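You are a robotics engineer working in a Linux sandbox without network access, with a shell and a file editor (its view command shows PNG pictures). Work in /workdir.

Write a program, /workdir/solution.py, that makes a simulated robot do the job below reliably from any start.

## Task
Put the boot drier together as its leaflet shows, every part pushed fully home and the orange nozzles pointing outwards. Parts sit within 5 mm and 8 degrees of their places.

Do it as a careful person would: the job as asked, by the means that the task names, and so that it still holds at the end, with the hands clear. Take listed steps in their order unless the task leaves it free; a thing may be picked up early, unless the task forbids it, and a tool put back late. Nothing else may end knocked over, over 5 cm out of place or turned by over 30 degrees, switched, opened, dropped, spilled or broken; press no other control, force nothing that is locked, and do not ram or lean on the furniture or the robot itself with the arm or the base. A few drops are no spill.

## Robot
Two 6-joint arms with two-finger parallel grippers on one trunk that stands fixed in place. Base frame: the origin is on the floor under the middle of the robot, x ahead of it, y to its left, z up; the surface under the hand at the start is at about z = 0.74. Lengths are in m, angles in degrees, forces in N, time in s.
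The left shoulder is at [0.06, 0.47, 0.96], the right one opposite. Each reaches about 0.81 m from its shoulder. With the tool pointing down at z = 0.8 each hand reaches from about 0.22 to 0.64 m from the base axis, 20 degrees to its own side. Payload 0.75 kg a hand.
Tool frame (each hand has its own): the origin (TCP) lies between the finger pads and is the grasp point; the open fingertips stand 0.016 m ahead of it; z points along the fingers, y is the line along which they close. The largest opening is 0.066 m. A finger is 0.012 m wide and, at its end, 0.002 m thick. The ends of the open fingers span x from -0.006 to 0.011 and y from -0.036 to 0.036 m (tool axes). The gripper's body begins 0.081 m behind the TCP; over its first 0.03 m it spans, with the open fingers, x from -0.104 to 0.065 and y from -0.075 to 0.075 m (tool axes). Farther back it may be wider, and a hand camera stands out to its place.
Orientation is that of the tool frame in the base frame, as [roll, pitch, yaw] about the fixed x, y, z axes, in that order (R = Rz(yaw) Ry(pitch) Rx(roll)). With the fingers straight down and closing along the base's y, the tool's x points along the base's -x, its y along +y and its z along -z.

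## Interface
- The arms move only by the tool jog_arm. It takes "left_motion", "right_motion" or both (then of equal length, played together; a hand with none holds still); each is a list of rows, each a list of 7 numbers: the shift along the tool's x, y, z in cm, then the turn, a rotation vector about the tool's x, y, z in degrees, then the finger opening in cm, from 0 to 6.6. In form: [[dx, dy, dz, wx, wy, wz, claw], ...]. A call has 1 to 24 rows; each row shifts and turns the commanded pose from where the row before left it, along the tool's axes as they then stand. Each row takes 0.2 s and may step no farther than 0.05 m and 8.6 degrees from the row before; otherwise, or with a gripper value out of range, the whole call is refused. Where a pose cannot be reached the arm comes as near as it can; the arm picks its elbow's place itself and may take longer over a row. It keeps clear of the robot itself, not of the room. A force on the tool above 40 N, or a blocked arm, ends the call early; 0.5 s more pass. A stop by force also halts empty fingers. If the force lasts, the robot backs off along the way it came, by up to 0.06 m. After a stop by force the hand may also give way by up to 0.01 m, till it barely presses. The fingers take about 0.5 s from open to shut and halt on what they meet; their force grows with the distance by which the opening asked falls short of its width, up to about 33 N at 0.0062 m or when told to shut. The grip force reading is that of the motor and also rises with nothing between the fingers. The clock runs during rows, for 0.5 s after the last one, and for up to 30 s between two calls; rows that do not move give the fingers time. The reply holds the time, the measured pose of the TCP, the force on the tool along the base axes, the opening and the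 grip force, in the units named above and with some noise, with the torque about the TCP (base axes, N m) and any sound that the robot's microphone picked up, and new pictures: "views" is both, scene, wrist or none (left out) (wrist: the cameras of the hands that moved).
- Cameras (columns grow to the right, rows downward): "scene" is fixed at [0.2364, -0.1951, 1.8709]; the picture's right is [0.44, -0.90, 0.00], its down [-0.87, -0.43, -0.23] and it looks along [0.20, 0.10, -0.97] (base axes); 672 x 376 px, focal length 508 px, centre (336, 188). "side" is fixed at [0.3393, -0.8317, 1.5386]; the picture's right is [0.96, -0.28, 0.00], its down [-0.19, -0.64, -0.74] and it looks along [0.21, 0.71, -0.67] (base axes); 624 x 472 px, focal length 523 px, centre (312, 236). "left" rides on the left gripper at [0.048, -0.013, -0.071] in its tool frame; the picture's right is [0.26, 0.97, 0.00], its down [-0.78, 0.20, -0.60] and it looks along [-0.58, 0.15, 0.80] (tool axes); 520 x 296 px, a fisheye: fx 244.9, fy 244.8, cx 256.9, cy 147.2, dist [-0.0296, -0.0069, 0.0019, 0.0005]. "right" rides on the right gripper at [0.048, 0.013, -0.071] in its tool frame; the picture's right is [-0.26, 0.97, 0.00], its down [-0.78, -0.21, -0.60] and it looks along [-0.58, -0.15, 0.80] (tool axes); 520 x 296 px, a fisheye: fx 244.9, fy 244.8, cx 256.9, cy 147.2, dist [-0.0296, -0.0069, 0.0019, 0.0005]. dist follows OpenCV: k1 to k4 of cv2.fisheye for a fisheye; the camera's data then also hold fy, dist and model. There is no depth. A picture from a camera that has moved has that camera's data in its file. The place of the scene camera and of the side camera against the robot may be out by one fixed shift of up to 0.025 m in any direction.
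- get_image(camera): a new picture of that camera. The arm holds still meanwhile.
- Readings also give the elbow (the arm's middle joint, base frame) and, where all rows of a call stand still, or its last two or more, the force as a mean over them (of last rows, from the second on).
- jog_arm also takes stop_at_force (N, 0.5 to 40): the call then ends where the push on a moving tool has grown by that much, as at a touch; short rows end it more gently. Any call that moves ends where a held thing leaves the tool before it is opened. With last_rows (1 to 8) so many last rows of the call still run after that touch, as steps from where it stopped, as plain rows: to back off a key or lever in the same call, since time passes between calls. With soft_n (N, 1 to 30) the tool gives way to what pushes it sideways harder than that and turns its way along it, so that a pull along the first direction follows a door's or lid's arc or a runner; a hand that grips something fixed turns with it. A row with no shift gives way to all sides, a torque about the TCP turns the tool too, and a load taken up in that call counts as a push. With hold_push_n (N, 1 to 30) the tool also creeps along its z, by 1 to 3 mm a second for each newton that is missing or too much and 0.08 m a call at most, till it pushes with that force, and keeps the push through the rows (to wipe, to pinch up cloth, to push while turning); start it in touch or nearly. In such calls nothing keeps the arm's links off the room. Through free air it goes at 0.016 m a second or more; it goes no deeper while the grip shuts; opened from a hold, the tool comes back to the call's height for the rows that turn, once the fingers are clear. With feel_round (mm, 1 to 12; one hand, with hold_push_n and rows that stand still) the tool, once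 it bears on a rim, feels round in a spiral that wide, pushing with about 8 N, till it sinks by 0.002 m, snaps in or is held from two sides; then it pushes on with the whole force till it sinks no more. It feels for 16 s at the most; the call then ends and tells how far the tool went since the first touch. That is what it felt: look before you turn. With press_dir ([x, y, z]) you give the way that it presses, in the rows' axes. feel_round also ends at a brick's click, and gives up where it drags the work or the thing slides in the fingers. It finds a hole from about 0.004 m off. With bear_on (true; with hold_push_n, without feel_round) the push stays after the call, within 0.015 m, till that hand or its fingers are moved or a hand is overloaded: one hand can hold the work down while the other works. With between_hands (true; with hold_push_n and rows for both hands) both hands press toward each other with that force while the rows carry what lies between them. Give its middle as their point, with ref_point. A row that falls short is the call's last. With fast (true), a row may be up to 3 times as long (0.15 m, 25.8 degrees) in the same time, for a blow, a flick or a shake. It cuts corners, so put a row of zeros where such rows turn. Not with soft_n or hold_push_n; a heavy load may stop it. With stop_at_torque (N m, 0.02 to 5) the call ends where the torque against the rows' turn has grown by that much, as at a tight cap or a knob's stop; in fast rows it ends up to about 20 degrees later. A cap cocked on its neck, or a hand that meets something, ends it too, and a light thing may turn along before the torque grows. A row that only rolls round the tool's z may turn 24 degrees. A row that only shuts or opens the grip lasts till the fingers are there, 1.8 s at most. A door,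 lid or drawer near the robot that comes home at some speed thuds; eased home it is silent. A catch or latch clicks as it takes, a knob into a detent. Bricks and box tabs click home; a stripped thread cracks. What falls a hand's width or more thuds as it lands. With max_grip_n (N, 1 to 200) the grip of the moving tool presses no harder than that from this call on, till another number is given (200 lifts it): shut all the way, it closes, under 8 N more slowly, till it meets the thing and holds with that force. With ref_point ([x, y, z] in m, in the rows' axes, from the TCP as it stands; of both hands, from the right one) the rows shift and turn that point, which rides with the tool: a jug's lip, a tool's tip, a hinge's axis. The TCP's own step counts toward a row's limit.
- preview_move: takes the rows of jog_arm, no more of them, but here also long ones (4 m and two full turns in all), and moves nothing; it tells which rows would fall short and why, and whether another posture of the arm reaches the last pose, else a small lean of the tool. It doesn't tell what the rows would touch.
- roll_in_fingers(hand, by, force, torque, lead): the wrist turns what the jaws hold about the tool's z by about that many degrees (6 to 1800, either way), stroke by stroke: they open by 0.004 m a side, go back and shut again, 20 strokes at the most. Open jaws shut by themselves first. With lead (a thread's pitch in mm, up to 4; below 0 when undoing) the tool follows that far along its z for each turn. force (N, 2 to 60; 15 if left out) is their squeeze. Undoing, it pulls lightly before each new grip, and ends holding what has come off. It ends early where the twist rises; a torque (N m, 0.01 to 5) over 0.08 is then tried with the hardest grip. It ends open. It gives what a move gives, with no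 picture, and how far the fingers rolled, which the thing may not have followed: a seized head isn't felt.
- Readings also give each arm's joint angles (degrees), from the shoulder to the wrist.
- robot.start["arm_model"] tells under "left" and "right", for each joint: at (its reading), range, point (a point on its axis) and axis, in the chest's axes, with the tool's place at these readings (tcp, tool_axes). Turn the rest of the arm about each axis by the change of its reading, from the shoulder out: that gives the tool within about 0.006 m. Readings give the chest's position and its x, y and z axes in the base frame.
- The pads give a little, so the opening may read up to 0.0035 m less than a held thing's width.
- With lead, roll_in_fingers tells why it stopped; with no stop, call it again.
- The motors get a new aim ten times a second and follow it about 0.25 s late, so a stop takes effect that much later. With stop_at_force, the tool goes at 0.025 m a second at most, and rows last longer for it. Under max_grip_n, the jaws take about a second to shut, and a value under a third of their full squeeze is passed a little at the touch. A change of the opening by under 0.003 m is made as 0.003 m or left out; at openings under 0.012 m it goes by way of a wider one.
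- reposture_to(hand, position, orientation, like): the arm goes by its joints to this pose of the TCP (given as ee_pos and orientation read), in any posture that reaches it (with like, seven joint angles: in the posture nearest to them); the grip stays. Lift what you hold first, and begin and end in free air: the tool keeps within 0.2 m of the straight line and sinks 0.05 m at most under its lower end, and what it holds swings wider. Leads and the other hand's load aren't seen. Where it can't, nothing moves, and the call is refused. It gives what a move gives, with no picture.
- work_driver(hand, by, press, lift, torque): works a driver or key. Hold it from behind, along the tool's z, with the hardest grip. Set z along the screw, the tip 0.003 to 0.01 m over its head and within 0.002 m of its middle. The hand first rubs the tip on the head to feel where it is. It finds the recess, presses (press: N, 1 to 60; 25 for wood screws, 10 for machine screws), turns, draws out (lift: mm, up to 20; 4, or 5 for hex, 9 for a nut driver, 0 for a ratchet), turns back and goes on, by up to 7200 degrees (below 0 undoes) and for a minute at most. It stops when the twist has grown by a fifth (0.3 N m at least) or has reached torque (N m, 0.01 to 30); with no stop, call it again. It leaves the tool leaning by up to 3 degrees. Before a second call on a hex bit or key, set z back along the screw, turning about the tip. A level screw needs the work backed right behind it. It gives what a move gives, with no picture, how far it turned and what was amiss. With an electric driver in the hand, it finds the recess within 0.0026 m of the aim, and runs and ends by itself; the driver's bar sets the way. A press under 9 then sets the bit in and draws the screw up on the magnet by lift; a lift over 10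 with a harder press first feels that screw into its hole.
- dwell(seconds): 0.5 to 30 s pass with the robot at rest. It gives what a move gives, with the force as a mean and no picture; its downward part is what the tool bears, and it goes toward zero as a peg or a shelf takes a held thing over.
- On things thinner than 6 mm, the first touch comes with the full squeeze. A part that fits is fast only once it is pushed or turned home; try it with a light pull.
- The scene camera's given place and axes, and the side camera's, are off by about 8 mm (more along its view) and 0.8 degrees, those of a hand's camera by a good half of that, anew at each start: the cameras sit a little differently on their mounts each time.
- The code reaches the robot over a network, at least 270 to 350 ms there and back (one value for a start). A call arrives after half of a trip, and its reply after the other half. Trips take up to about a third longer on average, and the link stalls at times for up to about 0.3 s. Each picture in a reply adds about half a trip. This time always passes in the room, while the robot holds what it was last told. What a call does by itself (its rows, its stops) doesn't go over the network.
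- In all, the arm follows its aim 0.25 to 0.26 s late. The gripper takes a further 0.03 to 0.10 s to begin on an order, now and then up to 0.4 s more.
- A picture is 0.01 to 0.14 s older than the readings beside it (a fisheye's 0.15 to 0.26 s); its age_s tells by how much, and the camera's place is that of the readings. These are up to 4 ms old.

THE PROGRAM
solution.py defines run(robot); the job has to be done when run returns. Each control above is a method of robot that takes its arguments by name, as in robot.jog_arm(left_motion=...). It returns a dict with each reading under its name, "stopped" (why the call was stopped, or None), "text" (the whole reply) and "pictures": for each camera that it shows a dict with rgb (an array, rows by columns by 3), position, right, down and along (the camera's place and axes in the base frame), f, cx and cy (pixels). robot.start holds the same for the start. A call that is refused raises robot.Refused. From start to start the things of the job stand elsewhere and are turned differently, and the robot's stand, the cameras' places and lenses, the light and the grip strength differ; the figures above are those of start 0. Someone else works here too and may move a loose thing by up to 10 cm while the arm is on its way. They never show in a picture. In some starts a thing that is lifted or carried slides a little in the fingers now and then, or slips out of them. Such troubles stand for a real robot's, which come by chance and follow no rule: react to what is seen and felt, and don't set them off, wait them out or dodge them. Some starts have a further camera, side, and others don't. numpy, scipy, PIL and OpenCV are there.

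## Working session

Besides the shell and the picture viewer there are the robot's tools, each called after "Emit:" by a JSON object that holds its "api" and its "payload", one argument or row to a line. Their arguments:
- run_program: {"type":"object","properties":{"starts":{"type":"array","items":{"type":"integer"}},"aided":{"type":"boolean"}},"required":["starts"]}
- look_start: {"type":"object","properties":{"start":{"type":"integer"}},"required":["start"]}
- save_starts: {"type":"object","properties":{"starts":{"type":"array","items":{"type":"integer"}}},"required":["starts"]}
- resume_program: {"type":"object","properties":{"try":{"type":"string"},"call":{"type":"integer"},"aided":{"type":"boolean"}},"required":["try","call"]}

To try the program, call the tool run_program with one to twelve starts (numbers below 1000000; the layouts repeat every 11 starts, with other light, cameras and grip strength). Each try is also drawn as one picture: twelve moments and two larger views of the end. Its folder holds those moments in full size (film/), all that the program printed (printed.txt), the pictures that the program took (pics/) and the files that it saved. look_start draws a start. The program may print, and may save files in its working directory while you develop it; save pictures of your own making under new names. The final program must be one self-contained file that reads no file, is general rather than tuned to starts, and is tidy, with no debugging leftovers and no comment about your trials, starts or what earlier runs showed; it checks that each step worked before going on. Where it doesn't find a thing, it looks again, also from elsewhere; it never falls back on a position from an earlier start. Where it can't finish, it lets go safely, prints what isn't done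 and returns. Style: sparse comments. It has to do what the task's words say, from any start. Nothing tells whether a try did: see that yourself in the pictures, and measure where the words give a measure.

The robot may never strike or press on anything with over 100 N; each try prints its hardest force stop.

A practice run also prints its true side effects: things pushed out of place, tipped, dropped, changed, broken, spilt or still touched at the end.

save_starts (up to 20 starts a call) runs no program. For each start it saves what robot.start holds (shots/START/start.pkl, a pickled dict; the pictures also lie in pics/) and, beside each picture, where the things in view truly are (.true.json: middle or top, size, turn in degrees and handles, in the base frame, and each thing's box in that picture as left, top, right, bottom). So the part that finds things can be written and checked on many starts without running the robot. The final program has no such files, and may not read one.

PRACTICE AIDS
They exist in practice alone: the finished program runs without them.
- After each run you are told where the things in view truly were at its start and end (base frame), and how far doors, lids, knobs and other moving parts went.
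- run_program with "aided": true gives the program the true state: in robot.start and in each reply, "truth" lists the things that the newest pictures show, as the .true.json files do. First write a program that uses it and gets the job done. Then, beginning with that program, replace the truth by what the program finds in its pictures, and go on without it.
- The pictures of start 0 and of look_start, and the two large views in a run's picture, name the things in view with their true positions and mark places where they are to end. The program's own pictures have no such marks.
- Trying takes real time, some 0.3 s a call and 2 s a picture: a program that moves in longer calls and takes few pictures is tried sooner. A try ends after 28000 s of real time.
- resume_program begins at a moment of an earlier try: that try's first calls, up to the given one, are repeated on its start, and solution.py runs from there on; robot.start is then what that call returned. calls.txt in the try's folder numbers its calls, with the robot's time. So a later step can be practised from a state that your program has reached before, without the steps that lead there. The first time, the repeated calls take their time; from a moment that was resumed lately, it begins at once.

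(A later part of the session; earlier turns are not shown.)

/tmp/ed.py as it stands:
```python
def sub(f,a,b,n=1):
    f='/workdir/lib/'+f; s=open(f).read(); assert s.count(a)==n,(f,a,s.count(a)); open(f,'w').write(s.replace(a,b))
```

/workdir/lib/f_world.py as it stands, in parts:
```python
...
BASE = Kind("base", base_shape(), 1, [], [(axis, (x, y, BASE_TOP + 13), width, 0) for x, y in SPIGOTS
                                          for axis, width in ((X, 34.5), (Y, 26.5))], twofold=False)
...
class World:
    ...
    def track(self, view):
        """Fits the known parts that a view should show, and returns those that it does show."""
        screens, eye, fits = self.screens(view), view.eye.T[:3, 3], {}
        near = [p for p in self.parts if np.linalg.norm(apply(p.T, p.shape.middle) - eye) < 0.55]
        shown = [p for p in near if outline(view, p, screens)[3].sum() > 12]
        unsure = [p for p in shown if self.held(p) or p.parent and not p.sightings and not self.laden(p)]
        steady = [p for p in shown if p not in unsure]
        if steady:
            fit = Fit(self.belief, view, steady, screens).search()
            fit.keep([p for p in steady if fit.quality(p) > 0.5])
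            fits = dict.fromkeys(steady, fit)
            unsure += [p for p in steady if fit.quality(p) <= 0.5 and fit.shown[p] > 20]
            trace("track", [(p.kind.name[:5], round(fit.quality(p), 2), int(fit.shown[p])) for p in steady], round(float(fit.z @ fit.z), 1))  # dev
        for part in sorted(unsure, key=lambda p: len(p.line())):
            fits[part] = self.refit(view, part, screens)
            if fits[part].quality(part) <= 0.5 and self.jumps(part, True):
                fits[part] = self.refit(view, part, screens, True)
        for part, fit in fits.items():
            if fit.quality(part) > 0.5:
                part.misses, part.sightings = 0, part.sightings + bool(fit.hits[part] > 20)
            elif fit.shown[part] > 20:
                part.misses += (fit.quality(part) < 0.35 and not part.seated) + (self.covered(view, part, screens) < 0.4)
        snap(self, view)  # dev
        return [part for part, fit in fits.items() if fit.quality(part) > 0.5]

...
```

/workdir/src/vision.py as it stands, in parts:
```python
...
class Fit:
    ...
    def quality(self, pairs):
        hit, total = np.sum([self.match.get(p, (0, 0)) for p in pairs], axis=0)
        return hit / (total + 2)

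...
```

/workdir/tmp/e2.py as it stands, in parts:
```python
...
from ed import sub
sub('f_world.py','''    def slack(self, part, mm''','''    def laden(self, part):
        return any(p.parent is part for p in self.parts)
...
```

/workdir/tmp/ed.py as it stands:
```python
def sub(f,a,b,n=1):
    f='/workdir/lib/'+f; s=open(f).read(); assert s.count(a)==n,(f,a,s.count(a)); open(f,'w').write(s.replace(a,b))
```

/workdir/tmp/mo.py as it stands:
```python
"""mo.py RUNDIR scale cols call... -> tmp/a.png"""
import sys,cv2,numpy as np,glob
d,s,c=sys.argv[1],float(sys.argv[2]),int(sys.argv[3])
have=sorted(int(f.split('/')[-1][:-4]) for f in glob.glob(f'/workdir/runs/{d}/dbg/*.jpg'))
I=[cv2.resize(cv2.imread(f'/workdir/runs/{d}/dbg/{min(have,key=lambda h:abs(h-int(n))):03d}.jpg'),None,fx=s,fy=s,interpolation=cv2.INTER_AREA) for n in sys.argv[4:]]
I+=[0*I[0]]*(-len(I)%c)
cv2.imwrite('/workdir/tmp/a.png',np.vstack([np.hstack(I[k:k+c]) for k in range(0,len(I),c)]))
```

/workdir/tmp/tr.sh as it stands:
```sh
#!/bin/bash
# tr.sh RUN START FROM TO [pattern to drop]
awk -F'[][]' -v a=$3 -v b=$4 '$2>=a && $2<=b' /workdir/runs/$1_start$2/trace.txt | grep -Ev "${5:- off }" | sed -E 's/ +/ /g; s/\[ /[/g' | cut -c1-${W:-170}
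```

Emit:
{"api": "run_program", "payload": {
  "starts": [65,66,67,68,69,70,71,72,73,74,75]
}}

```text
start 65: the program ran to its end; ended at 1050 s after 447 calls; force stops 0; side effects: none; picture: runs/032_start65/film.png
truly, at the start (base frame, m): boot drier base middle [0.601, 0.133, 0.777], turned -94.0 degrees; long pipe middle [0.605, 0.479, 0.823], turned -99.0 degrees; short pipe middle [0.516, 0.493, 0.788], turned -99.0 degrees; boot nozzle middle [0.555, -0.104, 0.783], turned -90.0 degrees; glove paddle middle [0.47, -0.108, 0.788], turned -90.0 degrees; long pipe middle [0.591, 0.39, 0.823], turned -99.0 degrees; short pipe middle [0.502, 0.404, 0.788], turned -99.0 degrees; boot nozzle middle [0.537, -0.222, 0.783], turned -63.0 degrees; glove paddle middle [0.483, -0.328, 0.784], turned 51.0 degrees; charcoal filter middle [0.655, -0.16, 0.774], turned -90.0 degrees; nozzle tray middle [0.565, -0.16, 0.748], turned -90.0 degrees; pipe tray middle [0.553, 0.442, 0.746], turned -99.0 degrees
truly, at the end (base frame, m): boot drier base middle [0.29, -0.016, 0.777], turned -91.0 degrees; long pipe middle [0.334, 0.053, 0.876], turned -90.0 degrees; short pipe middle [0.253, -0.085, 0.841], turned 89.0 degrees; boot nozzle middle [0.332, -0.1, 0.976], turned -92.0 degrees; glove paddle middle [0.254, 0.055, 0.911], turned -91.0 degrees; long pipe middle [0.333, -0.086, 0.876], turned 89.0 degrees; short pipe middle [0.254, 0.055, 0.841], turned 89.0 degrees; boot nozzle middle [0.334, 0.067, 0.976], turned 90.0 degrees; glove paddle middle [0.253, -0.085, 0.911], turned -91.0 degrees; charcoal filter middle [0.294, -0.016, 0.79], turned -91.0 degrees; yellow t-shirt middle [0.583, -0.451, 0.772], its own corners (two of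 the hem, then the upper outer ends) [[0.504, -0.455, 0.741], [0.576, -0.447, 0.741], [0.632, -0.549, 0.741], [0.528, -0.374, 0.741]], the middle of its top edge [0.667, -0.473, 0.745], 21% lying open; pipe tray middle [0.553, 0.442, 0.746], turned -99.0 degrees

start 66: the program ran to its end; ended at 1116 s after 481 calls; force stops 0; side effects: none; picture: runs/032_start66/film.png
truly, at the start (base frame, m): boot drier base middle [0.587, 0.042, 0.777], turned -83.0 degrees; long pipe middle [0.582, 0.335, 0.823], turned -89.0 degrees; short pipe middle [0.492, 0.334, 0.788], turned -89.0 degrees; boot nozzle middle [0.526, -0.228, 0.783], turned -84.0 degrees; glove paddle middle [0.442, -0.241, 0.788], turned -84.0 degrees; long pipe middle [0.583, 0.245, 0.823], turned -89.0 degrees; short pipe middle [0.493, 0.244, 0.788], turned -89.0 degrees; boot nozzle middle [0.537, -0.333, 0.783], turned -84.0 degrees; glove paddle middle [0.467, -0.325, 0.788], turned -45.0 degrees; charcoal filter middle [0.631, -0.273, 0.774], turned -84.0 degrees; nozzle tray middle [0.542, -0.283, 0.748], turned -84.0 degrees; pipe tray middle [0.538, 0.289, 0.746], turned -89.0 degrees
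truly, at the end (base frame, m): boot drier base middle [0.282, -0.009, 0.777], turned -90.0 degrees; long pipe middle [0.326, -0.08, 0.876], turned -90.0 degrees; short pipe middle [0.246, 0.061, 0.841], turned 90.0 degrees; boot nozzle middle [0.326, 0.074, 0.976], turned 90.0 degrees; glove paddle middle [0.246, -0.079, 0.911], turned -90.0 degrees; long pipe middle [0.326, 0.061, 0.876], turned 90.0 degrees; short pipe middle [0.246, -0.079, 0.841], turned 90.0 degrees; boot nozzle middle [0.326, -0.094, 0.976], turned -90.0 degrees; glove paddle middle [0.246, 0.061, 0.911], turned -90.0 degrees; charcoal filter middle [0.287, -0.009, 0.79], turned 90.0 degrees; teal towel middle [0.555, 0.592, 0.761], its own corners [[0.572, 0.6, 0.743], [0.666, 0.631, 0.754], [0.521, 0.617, 0.777], [0.407, 0.65, 0.743]], 24% lying open; yellow t-shirt middle [0.583, -0.551, 0.772], its own corners (two of the hem, then the upper outer ends) [[0.504, -0.555, 0.741], [0.576, -0.547, 0.741], [0.632, -0.649, 0.741], [0.528, -0.474, 0.741]], the middle of its top edge [0.667, -0.573, 0.745], 21% lying open
the right arm did not get there: something is in its way

start 67: the program ran to its end; ended at 1180 s after 496 calls; force stops 0; side effects: none; picture: runs/032_start67/film.png
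truly, at the start (base frame, m): boot drier base middle [0.588, 0.067, 0.777], turned -95.0 degrees; long pipe middle [0.595, 0.379, 0.823], turned -84.0 degrees; short pipe middle [0.506, 0.369, 0.788], turned -84.0 degrees; boot nozzle middle [0.521, -0.146, 0.783], turned -90.0 degrees; glove paddle middle [0.436, -0.149, 0.788], turned -90.0 degrees; long pipe middle [0.605, 0.289, 0.823], turned -84.0 degrees; short pipe middle [0.515, 0.28, 0.788], turned -84.0 degrees; boot nozzle middle [0.619, -0.272, 0.783], turned 22.0 degrees; glove paddle middle [0.467, -0.367, 0.784], turned 113.0 degrees; charcoal filter middle [0.621, -0.202, 0.774], turned -90.0 degrees; pipe tray middle [0.555, 0.329, 0.746], turned -84.0 degrees; yellow t-shirt middle [0.583, -0.501, 0.772], its own corners (two of the hem, then the upper outer ends) [[0.504, -0.505, 0.741], [0.576, -0.497, 0.741], [0.632, -0.599, 0.741], [0.528, -0.424, 0.741]], the middle of its top edge [0.667, -0.523, 0.745], 21% lying open
truly, at the end (base frame, m): boot drier base middle [0.283, -0.013, 0.777], turned -91.0 degrees; long pipe middle [0.325, -0.084, 0.876], turned -91.0 degrees; short pipe middle [0.246, -0.082, 0.841], turned 89.0 degrees; boot nozzle middle [0.324, -0.098, 0.976], turned -91.0 degrees; glove paddle middle [0.246, -0.082, 0.911], turned 89.0 degrees; long pipe middle [0.328, 0.056, 0.876], turned -91.0 degrees; short pipe middle [0.248, 0.057, 0.841], turned -91.0 degrees; boot nozzle middle [0.329, 0.069, 0.976], turned 89.0 degrees; glove paddle middle [0.248, 0.058, 0.911], turned -91.0 degrees; charcoal filter middle [0.287, -0.013, 0.79], turned 88.0 degrees; yellow t-shirt middle [0.583, -0.501, 0.772], its own corners (two of the hem, then the upper outer ends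) [[0.504, -0.505, 0.741], [0.576, -0.497, 0.741], [0.632, -0.599, 0.741], [0.528, -0.424, 0.741]], the middle of its top edge [0.667, -0.523, 0.745], 21% lying open

start 68: the program ran to its end; ended at 1139 s after 481 calls; force stops 0; side effects: none; picture: runs/032_start68/film.png
truly, at the start (base frame, m): boot drier base middle [0.594, 0.043, 0.777], turned -98.0 degrees; long pipe middle [0.603, 0.343, 0.823], turned -100.0 degrees; short pipe middle [0.515, 0.359, 0.788], turned -100.0 degrees; boot nozzle middle [0.535, -0.205, 0.783], turned -98.0 degrees; glove paddle middle [0.45, -0.198, 0.788], turned -98.0 degrees; long pipe middle [0.587, 0.254, 0.823], turned -100.0 degrees; short pipe middle [0.499, 0.27, 0.788], turned -100.0 degrees; boot nozzle middle [0.542, -0.341, 0.783], turned -33.0 degrees; glove paddle middle [0.649, -0.341, 0.788], turned 89.0 degrees; charcoal filter middle [0.626, -0.274, 0.774], turned -98.0 degrees; pipe tray middle [0.551, 0.307, 0.746], turned -100.0 degrees; yellow t-shirt middle [0.583, -0.551, 0.772], its own corners (two of the hem, then the upper outer ends) [[0.504, -0.555, 0.741], [0.576, -0.547, 0.741], [0.632, -0.649, 0.741], [0.528, -0.474, 0.741]], the middle of its top edge [0.667, -0.573, 0.745], 21% lying open
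truly, at the end (base frame, m): boot drier base middle [0.288, -0.006, 0.777], turned -90.0 degrees; long pipe middle [0.332, -0.076, 0.876], turned -90.0 degrees; short pipe middle [0.251, 0.064, 0.841], turned 90.0 degrees; boot nozzle middle [0.332, -0.089, 0.976], turned -91.0 degrees; glove paddle middle [0.252, 0.064, 0.911], turned -90.0 degrees; long pipe middle [0.331, 0.064, 0.876], turned 90.0 degrees; short pipe middle [0.252, -0.076, 0.841], turned 91.0 degrees; boot nozzle middle [0.331, 0.078, 0.976], turned 90.0 degrees; glove paddle middle [0.252, -0.077, 0.911], turned 91.0 degrees; charcoal filter middle [0.292, -0.006, 0.79], turned -89.0 degrees; teal towel middle [0.555, 0.592, 0.761], its own corners [[0.572, 0.6, 0.743], [0.666, 0.631, 0.754], [0.521, 0.617, 0.777], [0.407, 0.65, 0.743]], 24% lying open; yellow t-shirt middle [0.583, -0.551, 0.772], its own corners (two of the hem, then the upper outer ends) [[0.504, -0.555, 0.741], [0.576, -0.547, 0.741], [0.632, -0.649, 0.741], [0.528, -0.474, 0.741]], the middle of its top edge [0.667, -0.573, 0.745], 21% lying open

start 69: the program ran to its end; ended at 1046 s after 458 calls; force stops 0; side effects: none; picture: runs/032_start69/film.png
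truly, at the start (base frame, m): boot drier base middle [0.579, 0.128, 0.777], turned -90.0 degrees; long pipe middle [0.602, 0.412, 0.823], turned -93.0 degrees; short pipe middle [0.512, 0.416, 0.788], turned -93.0 degrees; boot nozzle middle [0.551, -0.1, 0.783], turned -92.0 degrees; glove paddle middle [0.465, -0.102, 0.788], turned -92.0 degrees; long pipe middle [0.597, 0.322, 0.823], turned -93.0 degrees; short pipe middle [0.507, 0.327, 0.788], turned -93.0 degrees; boot nozzle middle [0.68, -0.21, 0.783], turned -5.0 degrees; glove paddle middle [0.474, -0.306, 0.784], turned 126.0 degrees; charcoal filter middle [0.649, -0.159, 0.774], turned -92.0 degrees; nozzle tray middle [0.559, -0.156, 0.748], turned -92.0 degrees; teal towel middle [0.555, 0.692, 0.761], its own corners [[0.572, 0.7, 0.743], [0.666, 0.731, 0.754], [0.521, 0.717, 0.777], [0.407, 0.75, 0.743]], 24% lying open
truly, at the end (base frame, m): boot drier base middle [0.29, -0.016, 0.777], turned -91.0 degrees; long pipe middle [0.332, -0.087, 0.876], turned -91.0 degrees; short pipe middle [0.255, 0.055, 0.841], turned 89.0 degrees; boot nozzle middle [0.332, -0.101, 0.976], turned -91.0 degrees; glove paddle middle [0.255, 0.055, 0.911], turned -91.0 degrees; long pipe middle [0.335, 0.053, 0.876], turned -91.0 degrees; short pipe middle [0.253, -0.085, 0.841], turned 89.0 degrees; boot nozzle middle [0.335, 0.067, 0.976], turned 89.0 degrees; glove paddle middle [0.253, -0.085, 0.911], turned -91.0 degrees; charcoal filter middle [0.294, -0.016, 0.79], turned 89.0 degrees; yellow t-shirt middle [0.583, -0.451, 0.772], its own corners (two of the hem, then the upper outer ends) [[0.504, -0.455, 0.741], [0.576, -0.447, 0.741], [0.632, -0.549, 0.741], [0.528, -0.374, 0.741]], the middle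 of its top edge [0.667, -0.473, 0.745], 21% lying open; pipe tray middle [0.554, 0.369, 0.746], turned -93.0 degrees

start 70: the program ran to its end; ended at 1131 s after 501 calls; force stops 0; side effects: none; picture: runs/032_start70/film.png
truly, at the start (base frame, m): boot drier base middle [0.598, 0.129, 0.777], turned -88.0 degrees; long pipe middle [0.602, 0.423, 0.823], turned -99.0 degrees; short pipe middle [0.513, 0.437, 0.788], turned -99.0 degrees; boot nozzle middle [0.524, -0.111, 0.783], turned -91.0 degrees; glove paddle middle [0.439, -0.113, 0.788], turned -91.0 degrees; long pipe middle [0.588, 0.334, 0.823], turned -99.0 degrees; short pipe middle [0.499, 0.348, 0.788], turned -99.0 degrees; boot nozzle middle [0.631, -0.241, 0.783], turned 75.0 degrees; glove paddle middle [0.539, -0.237, 0.788], turned -117.0 degrees; charcoal filter middle [0.623, -0.169, 0.774], turned -91.0 degrees; yellow t-shirt middle [0.583, -0.451, 0.772], its own corners (two of the hem, then the upper outer ends) [[0.504, -0.455, 0.741], [0.576, -0.447, 0.741], [0.632, -0.549, 0.741], [0.528, -0.374, 0.741]], the middle of its top edge [0.667, -0.473, 0.745], 21% lying open; teal towel middle [0.555, 0.692, 0.761], its own corners [[0.572, 0.7, 0.743], [0.666, 0.731, 0.754], [0.521, 0.717, 0.777], [0.407, 0.75, 0.743]], 24% lying open
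truly, at the end (base frame, m): boot drier base middle [0.288, -0.004, 0.777], turned -91.0 degrees; long pipe middle [0.331, -0.074, 0.876], turned -91.0 degrees; short pipe middle [0.251, -0.073, 0.841], turned 88.0 degrees; boot nozzle middle [0.33, -0.088, 0.976], turned -91.0 degrees; glove paddle middle [0.25, -0.074, 0.911], turned 88.0 degrees; long pipe middle [0.333, 0.066, 0.876], turned -91.0 degrees; short pipe middle [0.253, 0.067, 0.841], turned 89.0 degrees; boot nozzle middle [0.333, 0.079, 0.976], turned 89.0 degrees; glove paddle middle [0.253, 0.067, 0.911], turned -91.0 degrees; charcoal filter middle [0.292, -0.004, 0.79], turned -91.0 degrees; yellow t-shirt middle [0.584, -0.446, 0.768], its own corners (two of the hem, then the upper outer ends) [[0.504, -0.455, 0.741], [0.576, -0.447, 0.741], [0.632, -0.549, 0.741], [0.528, -0.374, 0.741]], the middle of its top edge [0.667, -0.474, 0.745], 20% lying open; pipe tray middle [0.55, 0.386, 0.746], turned -99.0 degrees

start 71: the program ran to its end; ended at 1148 s after 494 calls; force stops 0; side effects: none; picture: runs/032_start71/film.png
truly, at the start (base frame, m): boot drier base middle [0.58, -0.015, 0.777], turned -95.0 degrees; long pipe middle [0.603, 0.32, 0.823], turned -94.0 degrees; short pipe middle [0.513, 0.327, 0.788], turned -94.0 degrees; boot nozzle middle [0.556, -0.253, 0.783], turned -89.0 degrees; glove paddle middle [0.471, -0.259, 0.788], turned -89.0 degrees; long pipe middle [0.596, 0.23, 0.823], turned -94.0 degrees; short pipe middle [0.506, 0.237, 0.788], turned -94.0 degrees; boot nozzle middle [0.516, -0.465, 0.779], turned 53.0 degrees; glove paddle middle [0.474, -0.363, 0.788], turned -89.0 degrees; charcoal filter middle [0.658, -0.307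, 0.774], turned -89.0 degrees; nozzle tray middle [0.568, -0.309, 0.748], turned -89.0 degrees; pipe tray middle [0.554, 0.278, 0.746], turned -94.0 degrees
truly, at the end (base frame, m): boot drier base middle [0.298, -0.011, 0.777], turned -97.0 degrees; long pipe middle [0.333, -0.086, 0.876], turned -96.0 degrees; short pipe middle [0.254, -0.076, 0.841], turned 83.0 degrees; boot nozzle middle [0.331, -0.1, 0.976], turned -96.0 degrees; glove paddle middle [0.254, -0.076, 0.911], turned -97.0 degrees; long pipe middle [0.35, 0.053, 0.876], turned -97.0 degrees; short pipe middle [0.27, 0.063, 0.841], turned -97.0 degrees; boot nozzle middle [0.351, 0.067, 0.976], turned 83.0 degrees; glove paddle middle [0.27, 0.062, 0.911], turned -96.0 degrees; charcoal filter middle [0.301, -0.012, 0.79], turned -97.0 degrees; teal towel middle [0.555, 0.542, 0.761], its own corners [[0.572, 0.55, 0.743], [0.666, 0.581, 0.754], [0.521, 0.567, 0.777], [0.407, 0.6, 0.743]], 24% lying open; yellow t-shirt middle [0.583, -0.601, 0.772], its own corners (two of the hem, then the upper outer ends) [[0.504, -0.605, 0.741], [0.576, -0.597, 0.741], [0.632, -0.699, 0.741], [0.528, -0.524, 0.741]], the middle of its top edge [0.667, -0.623, 0.745], 21% lying open

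start 72: the program ran to its end; ended at 1120 s after 494 calls; force stops 0; side effects: none; picture: runs/032_start72/film.png
truly, at the start (base frame, m): boot drier base middle [0.584, 0.104, 0.777], turned -84.0 degrees; long pipe middle [0.602, 0.396, 0.823], turned -97.0 degrees; short pipe middle [0.512, 0.407, 0.788], turned -97.0 degrees; boot nozzle middle [0.555, -0.104, 0.783], turned -90.0 degrees; glove paddle middle [0.47, -0.108, 0.788], turned -90.0 degrees; long pipe middle [0.591, 0.307, 0.823], turned -97.0 degrees; short pipe middle [0.501, 0.318, 0.788], turned -97.0 degrees; boot nozzle middle [0.47, -0.207, 0.783], turned -147.0 degrees; glove paddle middle [0.473, -0.319, 0.784], turned 97.0 degrees; charcoal filter middle [0.655, -0.16, 0.774], turned -90.0 degrees; pipe tray middle [0.552, 0.357, 0.746], turned -97.0 degrees; nozzle tray middle [0.565, -0.16, 0.748], turned -90.0 degrees
truly, at the end (base frame, m): boot drier base middle [0.288, -0.008, 0.777], turned -90.0 degrees; long pipe middle [0.332, -0.078, 0.876], turned -90.0 degrees; short pipe middle [0.252, 0.062, 0.841], turned 90.0 degrees; boot nozzle middle [0.333, -0.092, 0.976], turned -90.0 degrees; glove paddle middle [0.252, -0.077, 0.911], turned 90.0 degrees; long pipe middle [0.332, 0.062, 0.876], turned -90.0 degrees; short pipe middle [0.252, -0.078, 0.841], turned 90.0 degrees; boot nozzle middle [0.332, 0.076, 0.976], turned 90.0 degrees; glove paddle middle [0.252, 0.063, 0.911], turned 90.0 degrees; charcoal filter middle [0.292, -0.007, 0.79], turned -90.0 degrees; yellow t-shirt middle [0.583, -0.451, 0.772], its own corners (two of the hem, then the upper outer ends) [[0.504, -0.455, 0.741], [0.576, -0.447, 0.741], [0.632, -0.549, 0.741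], [0.528, -0.374, 0.741]], the middle of its top edge [0.667, -0.473, 0.745], 21% lying open; pipe tray middle [0.552, 0.357, 0.746], turned -97.0 degrees

start 73: the program ran to its end; ended at 1214 s after 527 calls; force stops 0; side effects: none; picture: runs/032_start73/film.png
truly, at the start (base frame, m): boot drier base middle [0.582, 0.045, 0.777], turned -88.0 degrees; long pipe middle [0.595, 0.373, 0.823], turned -98.0 degrees; short pipe middle [0.506, 0.386, 0.788], turned -98.0 degrees; boot nozzle middle [0.529, -0.219, 0.783], turned -86.0 degrees; glove paddle middle [0.445, -0.228, 0.788], turned -86.0 degrees; long pipe middle [0.583, 0.284, 0.823], turned -98.0 degrees; short pipe middle [0.494, 0.297, 0.788], turned -98.0 degrees; boot nozzle middle [0.542, -0.309, 0.783], turned 86.0 degrees; glove paddle middle [0.61, -0.33, 0.788], turned -92.0 degrees; charcoal filter middle [0.632, -0.268, 0.774], turned -86.0 degrees; yellow t-shirt middle [0.583, -0.551, 0.772], its own corners (two of the hem, then the upper outer ends) [[0.504, -0.555, 0.741], [0.576, -0.547, 0.741], [0.632, -0.649, 0.741], [0.528, -0.474, 0.741]], the middle of its top edge [0.667, -0.573, 0.745], 21% lying open
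truly, at the end (base frame, m): boot drier base middle [0.287, -0.014, 0.777], turned -90.0 degrees; long pipe middle [0.331, -0.084, 0.876], turned -90.0 degrees; short pipe middle [0.25, 0.055, 0.841], turned 90.0 degrees; boot nozzle middle [0.33, 0.069, 0.976], turned 91.0 degrees; glove paddle middle [0.249, 0.056, 0.911], turned -90.0 degrees; long pipe middle [0.33, 0.056, 0.876], turned -89.0 degrees; short pipe middle [0.251, -0.084, 0.841], turned 90.0 degrees; boot nozzle middle [0.331, -0.098, 0.976], turned -90.0 degrees; glove paddle middle [0.251, -0.085, 0.911], turned 90.0 degrees; charcoal filter middle [0.29, -0.014, 0.79], turned -90.0 degrees; teal towel middle [0.555, 0.592, 0.761], its own corners [[0.572, 0.6, 0.743], [0.666, 0.631, 0.754], [0.521, 0.617, 0.777], [0.407, 0.65, 0.743]], 24% lying open; yellow t-shirt middle [0.583, -0.551, 0.772], its own corners (two of the hem, then the upper outer ends) [[0.504, -0.555, 0.741], [0.576, -0.547, 0.741], [0.632, -0.649, 0.741], [0.528, -0.474, 0.741]], the middle of its top edge [0.667, -0.573, 0.745], 21% lying open; pipe tray middle [0.544, 0.335, 0.746], turned -98.0 degrees

start 74: the program ran to its end; ended at 1141 s after 492 calls; force stops 0; side effects: none; picture: runs/032_start74/film.png
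truly, at the start (base frame, m): boot drier base middle [0.582, -0.062, 0.777], turned -84.0 degrees; long pipe middle [0.595, 0.264, 0.823], turned -94.0 degrees; short pipe middle [0.505, 0.271, 0.788], turned -94.0 degrees; boot nozzle middle [0.555, -0.304, 0.783], turned -90.0 degrees; glove paddle middle [0.47, -0.308, 0.788], turned -90.0 degrees; long pipe middle [0.588, 0.174, 0.823], turned -94.0 degrees; short pipe middle [0.498, 0.181, 0.788], turned -94.0 degrees; boot nozzle middle [0.534, -0.407, 0.783], turned 73.0 degrees; glove paddle middle [0.574, -0.52, 0.784], turned -129.0 degrees; charcoal filter middle [0.655, -0.36, 0.774], turned -90.0 degrees; pipe tray middle [0.547, 0.223, 0.746], turned -94.0 degrees; nozzle tray middle [0.565, -0.36, 0.748], turned -90.0 degrees
truly, at the end (base frame, m): boot drier base middle [0.3, -0.012, 0.777], turned -90.0 degrees; long pipe middle [0.344, -0.082, 0.876], turned -90.0 degrees; short pipe middle [0.264, 0.058, 0.841], turned -90.0 degrees; boot nozzle middle [0.344, -0.096, 0.976], turned -90.0 degrees; glove paddle middle [0.265, -0.082, 0.911], turned -90.0 degrees; long pipe middle [0.344, 0.058, 0.876], turned -90.0 degrees; short pipe middle [0.264, -0.082, 0.841], turned -90.0 degrees; boot nozzle middle [0.344, 0.072, 0.976], turned 90.0 degrees; glove paddle middle [0.264, 0.059, 0.911], turned -90.0 degrees; charcoal filter middle [0.304, -0.012, 0.79], turned -89.0 degrees; teal towel middle [0.555, 0.492, 0.761], its own corners [[0.572, 0.5, 0.743], [0.666, 0.531, 0.754], [0.521, 0.517, 0.777], [0.407, 0.55, 0.743]], 24% lying open; nozzle tray middle [0.565, -0.36, 0.748], turned -90.0 degrees; yellow t-shirt middle [0.583, -0.651, 0.772], its own corners (two of the hem, then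 the upper outer ends) [[0.504, -0.655, 0.741], [0.576, -0.647, 0.741], [0.632, -0.749, 0.741], [0.528, -0.574, 0.741]], the middle of its top edge [0.667, -0.673, 0.745], 21% lying open

start 75: the program ran to its end; ended at 1050 s after 456 calls; force stops 0; side effects: none; picture: runs/032_start75/film.png
truly, at the start (base frame, m): boot drier base middle [0.599, 0.036, 0.777], turned -76.0 degrees; long pipe middle [0.585, 0.362, 0.823], turned -90.0 degrees; short pipe middle [0.495, 0.361, 0.788], turned -90.0 degrees; boot nozzle middle [0.552, -0.209, 0.783], turned -87.0 degrees; glove paddle middle [0.468, -0.218, 0.788], turned -87.0 degrees; long pipe middle [0.585, 0.272, 0.823], turned -90.0 degrees; short pipe middle [0.495, 0.271, 0.788], turned -90.0 degrees; boot nozzle middle [0.524, -0.402, 0.764], turned -172.0 degrees; glove paddle middle [0.663, -0.321, 0.788], turned 89.0 degrees; charcoal filter middle [0.655, -0.26, 0.774], turned -87.0 degrees; pipe tray middle [0.54, 0.317, 0.746], turned -90.0 degrees; yellow t-shirt middle [0.583, -0.551, 0.772], its own corners (two of the hem, then the upper outer ends) [[0.504, -0.555, 0.741], [0.576, -0.547, 0.741], [0.632, -0.649, 0.741], [0.528, -0.474, 0.741]], the middle of its top edge [0.667, -0.573, 0.745], 21% lying open
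truly, at the end (base frame, m): boot drier base middle [0.287, -0.003, 0.777], turned -89.0 degrees; long pipe middle [0.331, -0.073, 0.876], turned -90.0 degrees; short pipe middle [0.252, -0.074, 0.841], turned 91.0 degrees; boot nozzle middle [0.331, -0.087, 0.976], turned -90.0 degrees; glove paddle middle [0.25, 0.066, 0.911], turned -89.0 degrees; long pipe middle [0.33, 0.067, 0.876], turned 91.0 degrees; short pipe middle [0.25, 0.066, 0.841], turned 91.0 degrees; boot nozzle middle [0.329, 0.081, 0.976], turned 91.0 degrees; glove paddle middle [0.252, -0.074, 0.911], turned 92.0 degrees; charcoal filter middle [0.291, -0.003, 0.79], turned -89.0 degrees; teal towel middle [0.555, 0.592, 0.761], its own corners [[0.572, 0.6, 0.743], [0.666, 0.631, 0.754], [0.521, 0.617, 0.777], [0.407, 0.65, 0.743]], 24% lying open; yellow t-shirt middle [0.583, -0.551, 0.772], its own corners (two of the hem, then the upper outer ends) [[0.504, -0.555, 0.741], [0.576, -0.547, 0.741], [0.632, -0.649, 0.741], [0.528, -0.474, 0.741]], the middle of its top edge [0.667, -0.573, 0.745], 21% lying open; pipe tray middle [0.54, 0.317, 0.746], turned -90.0 degrees
```

```bash
cd /workdir; python tmp/ev.py 032 | sed -E 's/\| [0-9]+:[a-z]+ [0-9.]+ [lr] ok[1-9] (z\S+)/\1/g'
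```

```text
032_start65 [447] h h h h h z-1.9 z0.9 
   188:lon 0.0 l F ok1 z0.4 
   231:noz 3.0 r 271:Jnoz[0,1,-2,-8,-4,-3] ok1 z-1.6 z-0.5 z1.2 z0.9 z0.3 
   406:pad 2.9 r ok1 z-1.2 443:CHECK  
032_start66 [480] h h h h 
   104:fil 3.2 r 151:Jfil[-1,0,-2,-2,12,-7] ok1 z-2.2 z-0.2 z-0.7 
   225:noz 1.5 r 228:OFF [-0.137  2.435 -4.713 -0.027  2.352 -1.448] q [ 38.051  57.321  35.482 228:TROUBLE the right arm did not get there: something is in its way 
   228:noz 1.5 r 241:NOT HOME filter False ok1 z0.2 z0.1 z0.2 
   352:sho 0.0 l 370:Jsho[0,1,-4,18,1,0] F ok1 z-0.3 z-0.1 
   434:pad 2.8 r ok1 z-0.9 474:CHECK  
032_start67 [496] h h h h h 
   114:fil 4.6 r 145:Jfil[0,10,3,215,-8,7] F B ok1 z-1.7 
   175:lon 0.0 l F ok1 z0.4 
   219:lon 0.0 l F ok1 z0.5 
   250:noz 0.4 r F B ok1 z-0.2 z0.2 z1. z0.9 z-1.2 
   455:pad 3.0 r ok1 z-0.9 492:CHECK  
032_start68 [481] h h h h z-1.9 
   145:lon 0.0 l 156:Jlon[-1,1,-15,5,4,-6] ok1 z0.2 z-0.1 z-0. 
   268:noz 0.1 r F B ok1 z-0.5 z0.6 z0.3 z0.2 
   433:pad 3.0 r ok1 z0.5 469:CHECK  
032_start69 [457] h h h h h z-1.4 z0.4 
   198:lon 0.0 l F ok1 z0.3 z-0.4 z-0.8 z1. z0.7 
   384:pad 1.8 r F ok1 z-1. 
   417:pad 2.8 r ok1 z-0.5 452:CHECK  
032_start70 [500] h h h h h h z-2. z0.8 
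   209:lon 0.0 l F B ok1 z0.4 z-0.9 z-0.8 z1. z0.7 z-0.3 
   451:pad 2.8 r ok1 z-0.6 494:CHECK  
032_start71 [494] h 40:Jbas[-11,21,0,-2,1,138] h h h h h 130:Jbas[9,30,0,0,1,87] h z-1.8 z-0.2 
   232:lon 0.0 l F ok1 z-0.1 z-0.5 z-0.7 z0.5 z0.5 z-0.5 
   448:pad 2.8 r 451:Jbas[-2,-7,1,4,-40,28] ok1 z-1.2 483:CHECK  
032_start72 [494] h h h h h h z-1.7 z0.5 
   215:lon 0.0 l F ok1 z-0.1 z0.3 
   297:noz 1.1 r F B F B ok1 z-0.4 z0.7 
   394:sho 0.0 l 403:Jsho[0,-2,-8,7,1,3] ok1 z0.4 z-0.3 
   457:pad 2.6 r 470:Jpad[1,-1,-11,-28,24,8] 484:Jpad[0,0,-2,5,-13,-4] ok1 z-1.9 490:CHECK  
032_start73 [527] h h h 69:forget base [0.268 0.065 0.738] h 88:forget base [0.332 0.039 0.74 ] 96:FLIP h h h 
   148:fil 9.2 r 163:Jfil[-5,0,-14,1,18,1] ok1 z4. 183:NOT HOME filter False 185:NOT HOME filter True z-1.7 z-0. 
   266:lon 0.0 l F ok1 z-0.1 z0.7 z-0.6 z0.9 z0.8 z-0.4 
   479:pad 2.6 r ok1 z-0.7 520:CHECK  
032_start74 [490] h h h 74:forget base [ 0.354 -0.118  0.741] 88:FLIP h h h 
   142:fil 3.2 r F ok1 z-1.1 z0.1 
   224:lon 0.0 l F ok1 z-0.4 z-0.8 z-0.6 
   341:sho 1.5 l F ok1 z0.5 
   376:sho 0.0 l F ok1 z0. z0.1 
   449:pad 2.9 r 455:Jbas[-5,3,0,5,-24,25] ok1 z0. 486:CHECK  
032_start75 [456] h h h h h z-2.1 
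   160:lon 0.0 l F ok1 z-0. z-0.3 z0.7 z-0.3 z0.6 z-0. z-0.3 
   414:pad 3.0 r ok1 z0.3 449:CHECK  
```

```bash
cd /workdir && W=200 tmp/tr.sh 032 71 448 470 ' off |probe|facing|sink'; echo; W=200 tmp/tr.sh 032 74 452 472 ' off |probe|facing|sink';  python tmp/mo.py runs/032_start71 0.6 2 451 130 126 40
```

```text
[448] track [('base', 0.94, 100), ('long ', 0.91, 28), ('short', 0.91, 159), ('nozzl', 0.92, 66)] 0.4
[448] refit paddle 0.91 95 
[448] SEATED paddle 1 [-0.1 0.5 -0.5 5.6 0.8 3.6] 
[448] FETCH paddle 2.8 right [0.476 -0.265 0.742] 0 [0.866 0. -0.5 ] 0.03 askew 0
[451] track [('base', 0.25, 37), ('paddl', 0.79, 55)] 0.8
[451] refit base 0.6 37 JUMP[-2,-7,1,4,-40,28]
[454] track [('base', 0.66, 44), ('short', 0.7, 17), ('paddl', 0.79, 78)] 1.0
[455] grasp miss [1.439 0.437 0.427 -1.995 -1.635 -3.462]
[456] gripped paddle 0.0145 0.016 21.7
[458] track [('base', 0.6, 14), ('long ', 0.82, 12), ('long ', 0.87, 33), ('short', 0.6, 34)] 2.4
[458] refit paddle 0.67 99 
[458] DELIVER paddle 0.3
[460] track [('long ', 0.94, 32), ('long ', 0.92, 42), ('nozzl', 0.81, 109), ('nozzl', 0.9, 26)] 11.3
[460] refit paddle 0.77 91 
[463] track [('long ', 0.95, 40), ('long ', 0.95, 71), ('nozzl', 0.92, 59), ('nozzl', 0.86, 16)] 1.4
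[463] refit paddle 0.75 86 
[463] hover [0.6 0.7 0.4 2.7 -2.1 -2.7]
[468] plunge 0 [0. 0.] [-0.4 -0.4 20.6 6.6 2.8 1.7] doubt [1.1 0.8 0.9 7.5 12.6 10.3]

[452] track [('nozzl', 0.51, 32), ('paddl', 0.65, 46), ('base', 0.48, 35)] 7.5
[452] refit base 0.5 35 
[455] track [('paddl', 0.72, 73), ('base', 0.48, 31)] 0.3
[455] refit base 0.63 37 JUMP[-5,3,0,5,-24,25]
[456] grasp miss [0.021 -0.266 0.016 -10.956 -3.773 1.31 ]
[457] gripped paddle 0.0144 0.016 24.9
[459] track [('short', 0.08, 12), ('base', 0.77, 43)] 1.1
[459] refit paddle 0.63 76 
[459] DELIVER paddle 0.7
[461] track [('long ', 0.84, 20), ('long ', 0.91, 29), ('nozzl', 0.9, 86), ('nozzl', 0.91, 27)] 9.6
[461] refit paddle 0.74 77 
[465] track [('long ', 0.94, 60), ('long ', 0.94, 39), ('nozzl', 0.94, 47)] 0.9
[465] refit paddle 0.73 74 
[465] hover [-1.3 0.1 2.3 6.3 1.3 2.4]
[467] track [('long ', 0.95, 58), ('long ', 0.94, 39), ('nozzl', 0.93, 48)] 0.2
[467] refit paddle 0.74 76 
[467] hover [0.5 0.1 1.6 3.5 -4.2 -6.8]
[470] plunge 0 [0. 0.] [-0. -0.5 21.5 6.7 2.8 4.3] doubt [1.1 0.7 0.9 7.6 13.2 9.9]Traceback (most recent call last):
  File "/workdir/tmp/mo.py", line 5, in <module>
    I=[cv2.resize(cv2.imread(f'/workdir/runs/{d}/dbg/{min(have,key=lambda h:abs(h-int(n))):03d}.jpg'),None,fx=s,fy=s,interpolation=cv2.INTER_AREA) for n in sys.argv[4:]]
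                                                      ~~~^^^^^^^^^^^^^^^^^^^^^^^^^^^^^^^^^
ValueError: min() iterable argument is empty
```

View /workdir/tmp/a.png

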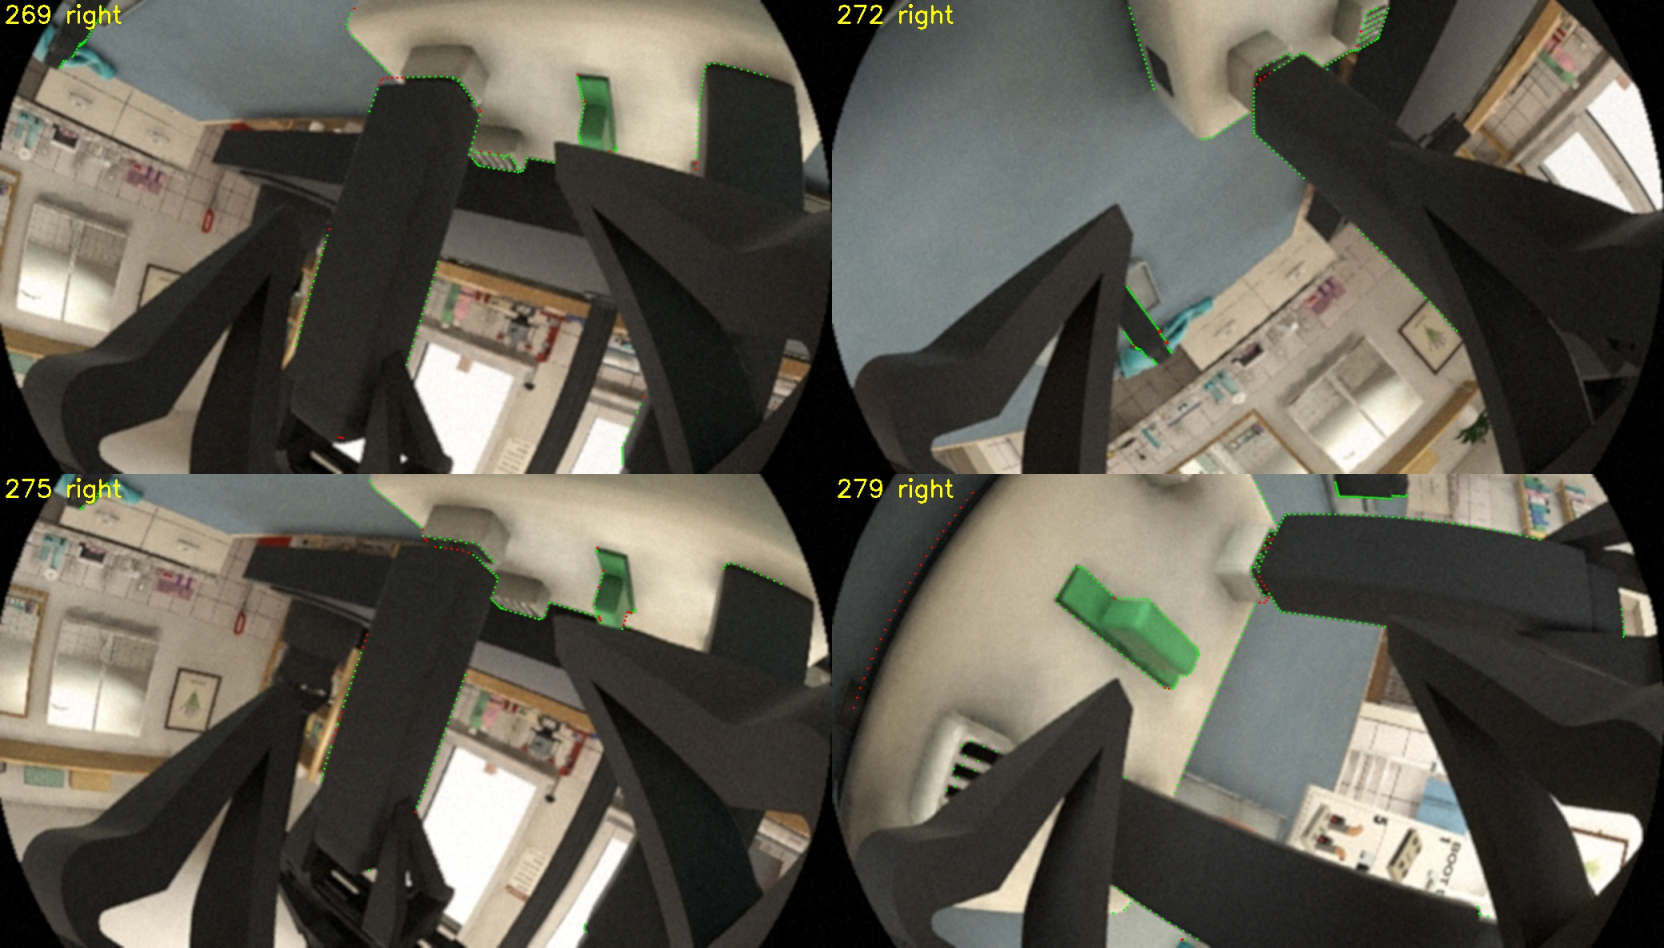

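```bash
cd /workdir && python tmp/mo.py 032_start71 0.6 2 451 454 130 468
```

```text
(no output)
```

View /workdir/tmp/a.png

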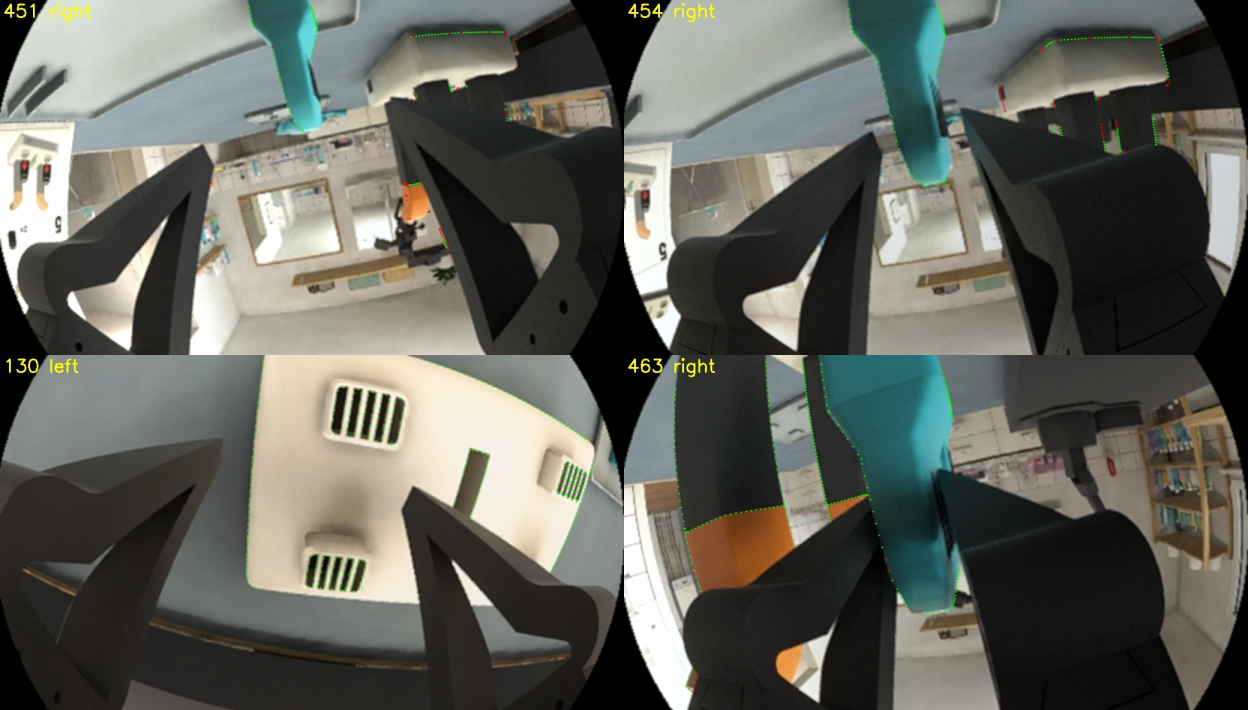

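```bash
cd /workdir && python - <<'E'
import sys; sys.path[:0]=['/workdir/tmp']
from ed import sub
sub('f_world.py',"""        steady = [p for p in shown if p not in unsure]
""","""        steady = [p for p in shown if p not in unsure]
        telling = lambda part: fits[part].shown[part] > (70 if part.kind is BASE else 20)
""")
sub('f_world.py',"if fit.quality(p) <= 0.5 and fit.shown[p] > 20]","if fit.quality(p) <= 0.5 and telling(p)]")
sub('f_world.py',"            elif fit.shown[part] > 20:\n","            elif telling(part):\n")
import pickle,numpy as np
np.set_printoptions(suppress=True,precision=2,linewidth=200)
L=pickle.load(open(f'/workdir/runs/032_start66/loads.pkl','rb'))
for c,side,aim,q,f,t,st in L:
    if side=='right' and (100<=c<=112 or 146<=c<=236): print(c,aim-q,q.round(),st or '')
E
grep ">>" runs/032_start66/trace.txt | cut -c1-120; grep -n reposture runs/032_start66/calls.txt; grep FETCH runs/032_start70/trace.txt
```

```text
101 [ 1.17 -2.04  0.81 -0.34 -0.41  1.69] [ 68.  40.  81.   9.  43. -29.] 
103 [ 0.84 -2.47  0.64 -0.09 -0.65  1.29] [ 68.  32.  84.   8.  49. -29.] 
105 [ 0.26 -2.89  3.64 -0.27 -2.34  1.26] [22. 39. 67. -8. 55. 17.] 
108 [-0.   -2.56  3.55 -0.52 -1.98  0.78] [22. 44. 65. -8. 49. 17.] 
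109 [-0.   -4.14  4.3  -0.02 -2.12  0.82] [21. 44. 67. -9. 50. 17.] 
110 [ 0.08 -4.11  4.06 -0.41 -1.82  1.22] [21. 44. 67. -8. 50. 17.] 
112 [-0.04 -2.81  3.48 -0.5  -2.3   0.98] [21. 49. 64. -8. 48. 17.] 
146 [ 0.72  0.91  3.05 -0.9  -2.15  0.81] [  58.   49.   61.   14.   81. -128.] 
147 [ 0.71 -2.67  2.76  0.58 -2.08  0.68] [  58.   50.   60.   14.   82. -128.] 
148 [ 0.96 -2.84  2.37  0.42 -1.47  0.69] [  58.   50.   60.   14.   82. -128.] 
150 [ 0.68 -4.31  2.99  0.1  -2.11  0.89] [  56.   50.   51.   14.   92. -127.] 
161 [-0.06 -3.47  2.12  0.05  0.04  0.71] [ 11. -13. 102.   1.  92. -19.] 
162 [-0.13 -3.3   1.89  0.08  0.57  0.55] [  2. -24. 111.  -1.  92.   1.] 
228 [ 0.82 -4.33  6.5   0.11 -3.25  1.65] [ 38.  57.  35. -19.  98. -61.] 
230 [ 0.27 -2.13 -0.55 -0.17  0.38  0.08] [ 39.  54.  43. -18.  95.  93.] 
231 [ 0.31 -2.21 -0.34 -0.14  0.07  0.23] [ 39.  54.  43. -18.  95. 121.] 
234 [-0.42 -0.89  0.41 -0.26 -0.38  0.62] [ 37.  54.  52. -19.  86. 122.] 
235 [-0.35 -1.04 -0.69 -0.31  0.03  0.32] [ 37.  55.  51. -19.  86. 122.] 
236 [-0.33 -1.02 -0.82 -0.08  0.41  0.  ] [ 37.  55.  51. -19.  86. 122.] 
[384]    >> jog_arm stopped in row 2 (left hand): it sank and bears again, or is held from two sides; the commanded pose
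1:1 1.6 s reposture_to
3:3 6.0 s reposture_to
229:229 511.4 s reposture_to
395:395 901.2 s reposture_to
406:406 922.1 s reposture_to
[123] FETCH filter 9.6 right [ 0.63  -0.173  0.742] 0 [ 0.    -0.643 -0.766] 0.0255 askew 0
[162] FETCH long pipe 0.0 left [0.609 0.424 0.744] 0 [-0.5    0.    -0.866] 0.062 askew 0
[209] FETCH long pipe 0.0 left [0.595 0.333 0.743] 0 [ 0.    -0.342 -0.94 ] 0.066 askew 0
[271] FETCH nozzle 0.6 right [ 0.634 -0.258  0.742] 0 [ 0.643  0.    -0.766] 0.0625 askew 0
[309] FETCH nozzle 0.7 right [ 0.532 -0.101  0.742] 0 [-0.342  0.    -0.94 ] 0.0625 askew 0
[337] FETCH short pipe 1.2 left [0.52  0.436 0.743] 0 [ 0.     0.342 -0.94 ] 0.066 askew 0
[379] FETCH short pipe 0.0 left [0.506 0.347 0.743] 0 [ 0.     0.342 -0.94 ] 0.066 askew 0
[411] FETCH paddle 1.9 right [ 0.545 -0.241  0.742] 0 [ 0.643  0.    -0.766] 0.03 askew 0
[451] FETCH paddle 2.8 right [ 0.446 -0.117  0.742] 0 [ 0.342  0.    -0.94 ] 0.03 askew 0
```

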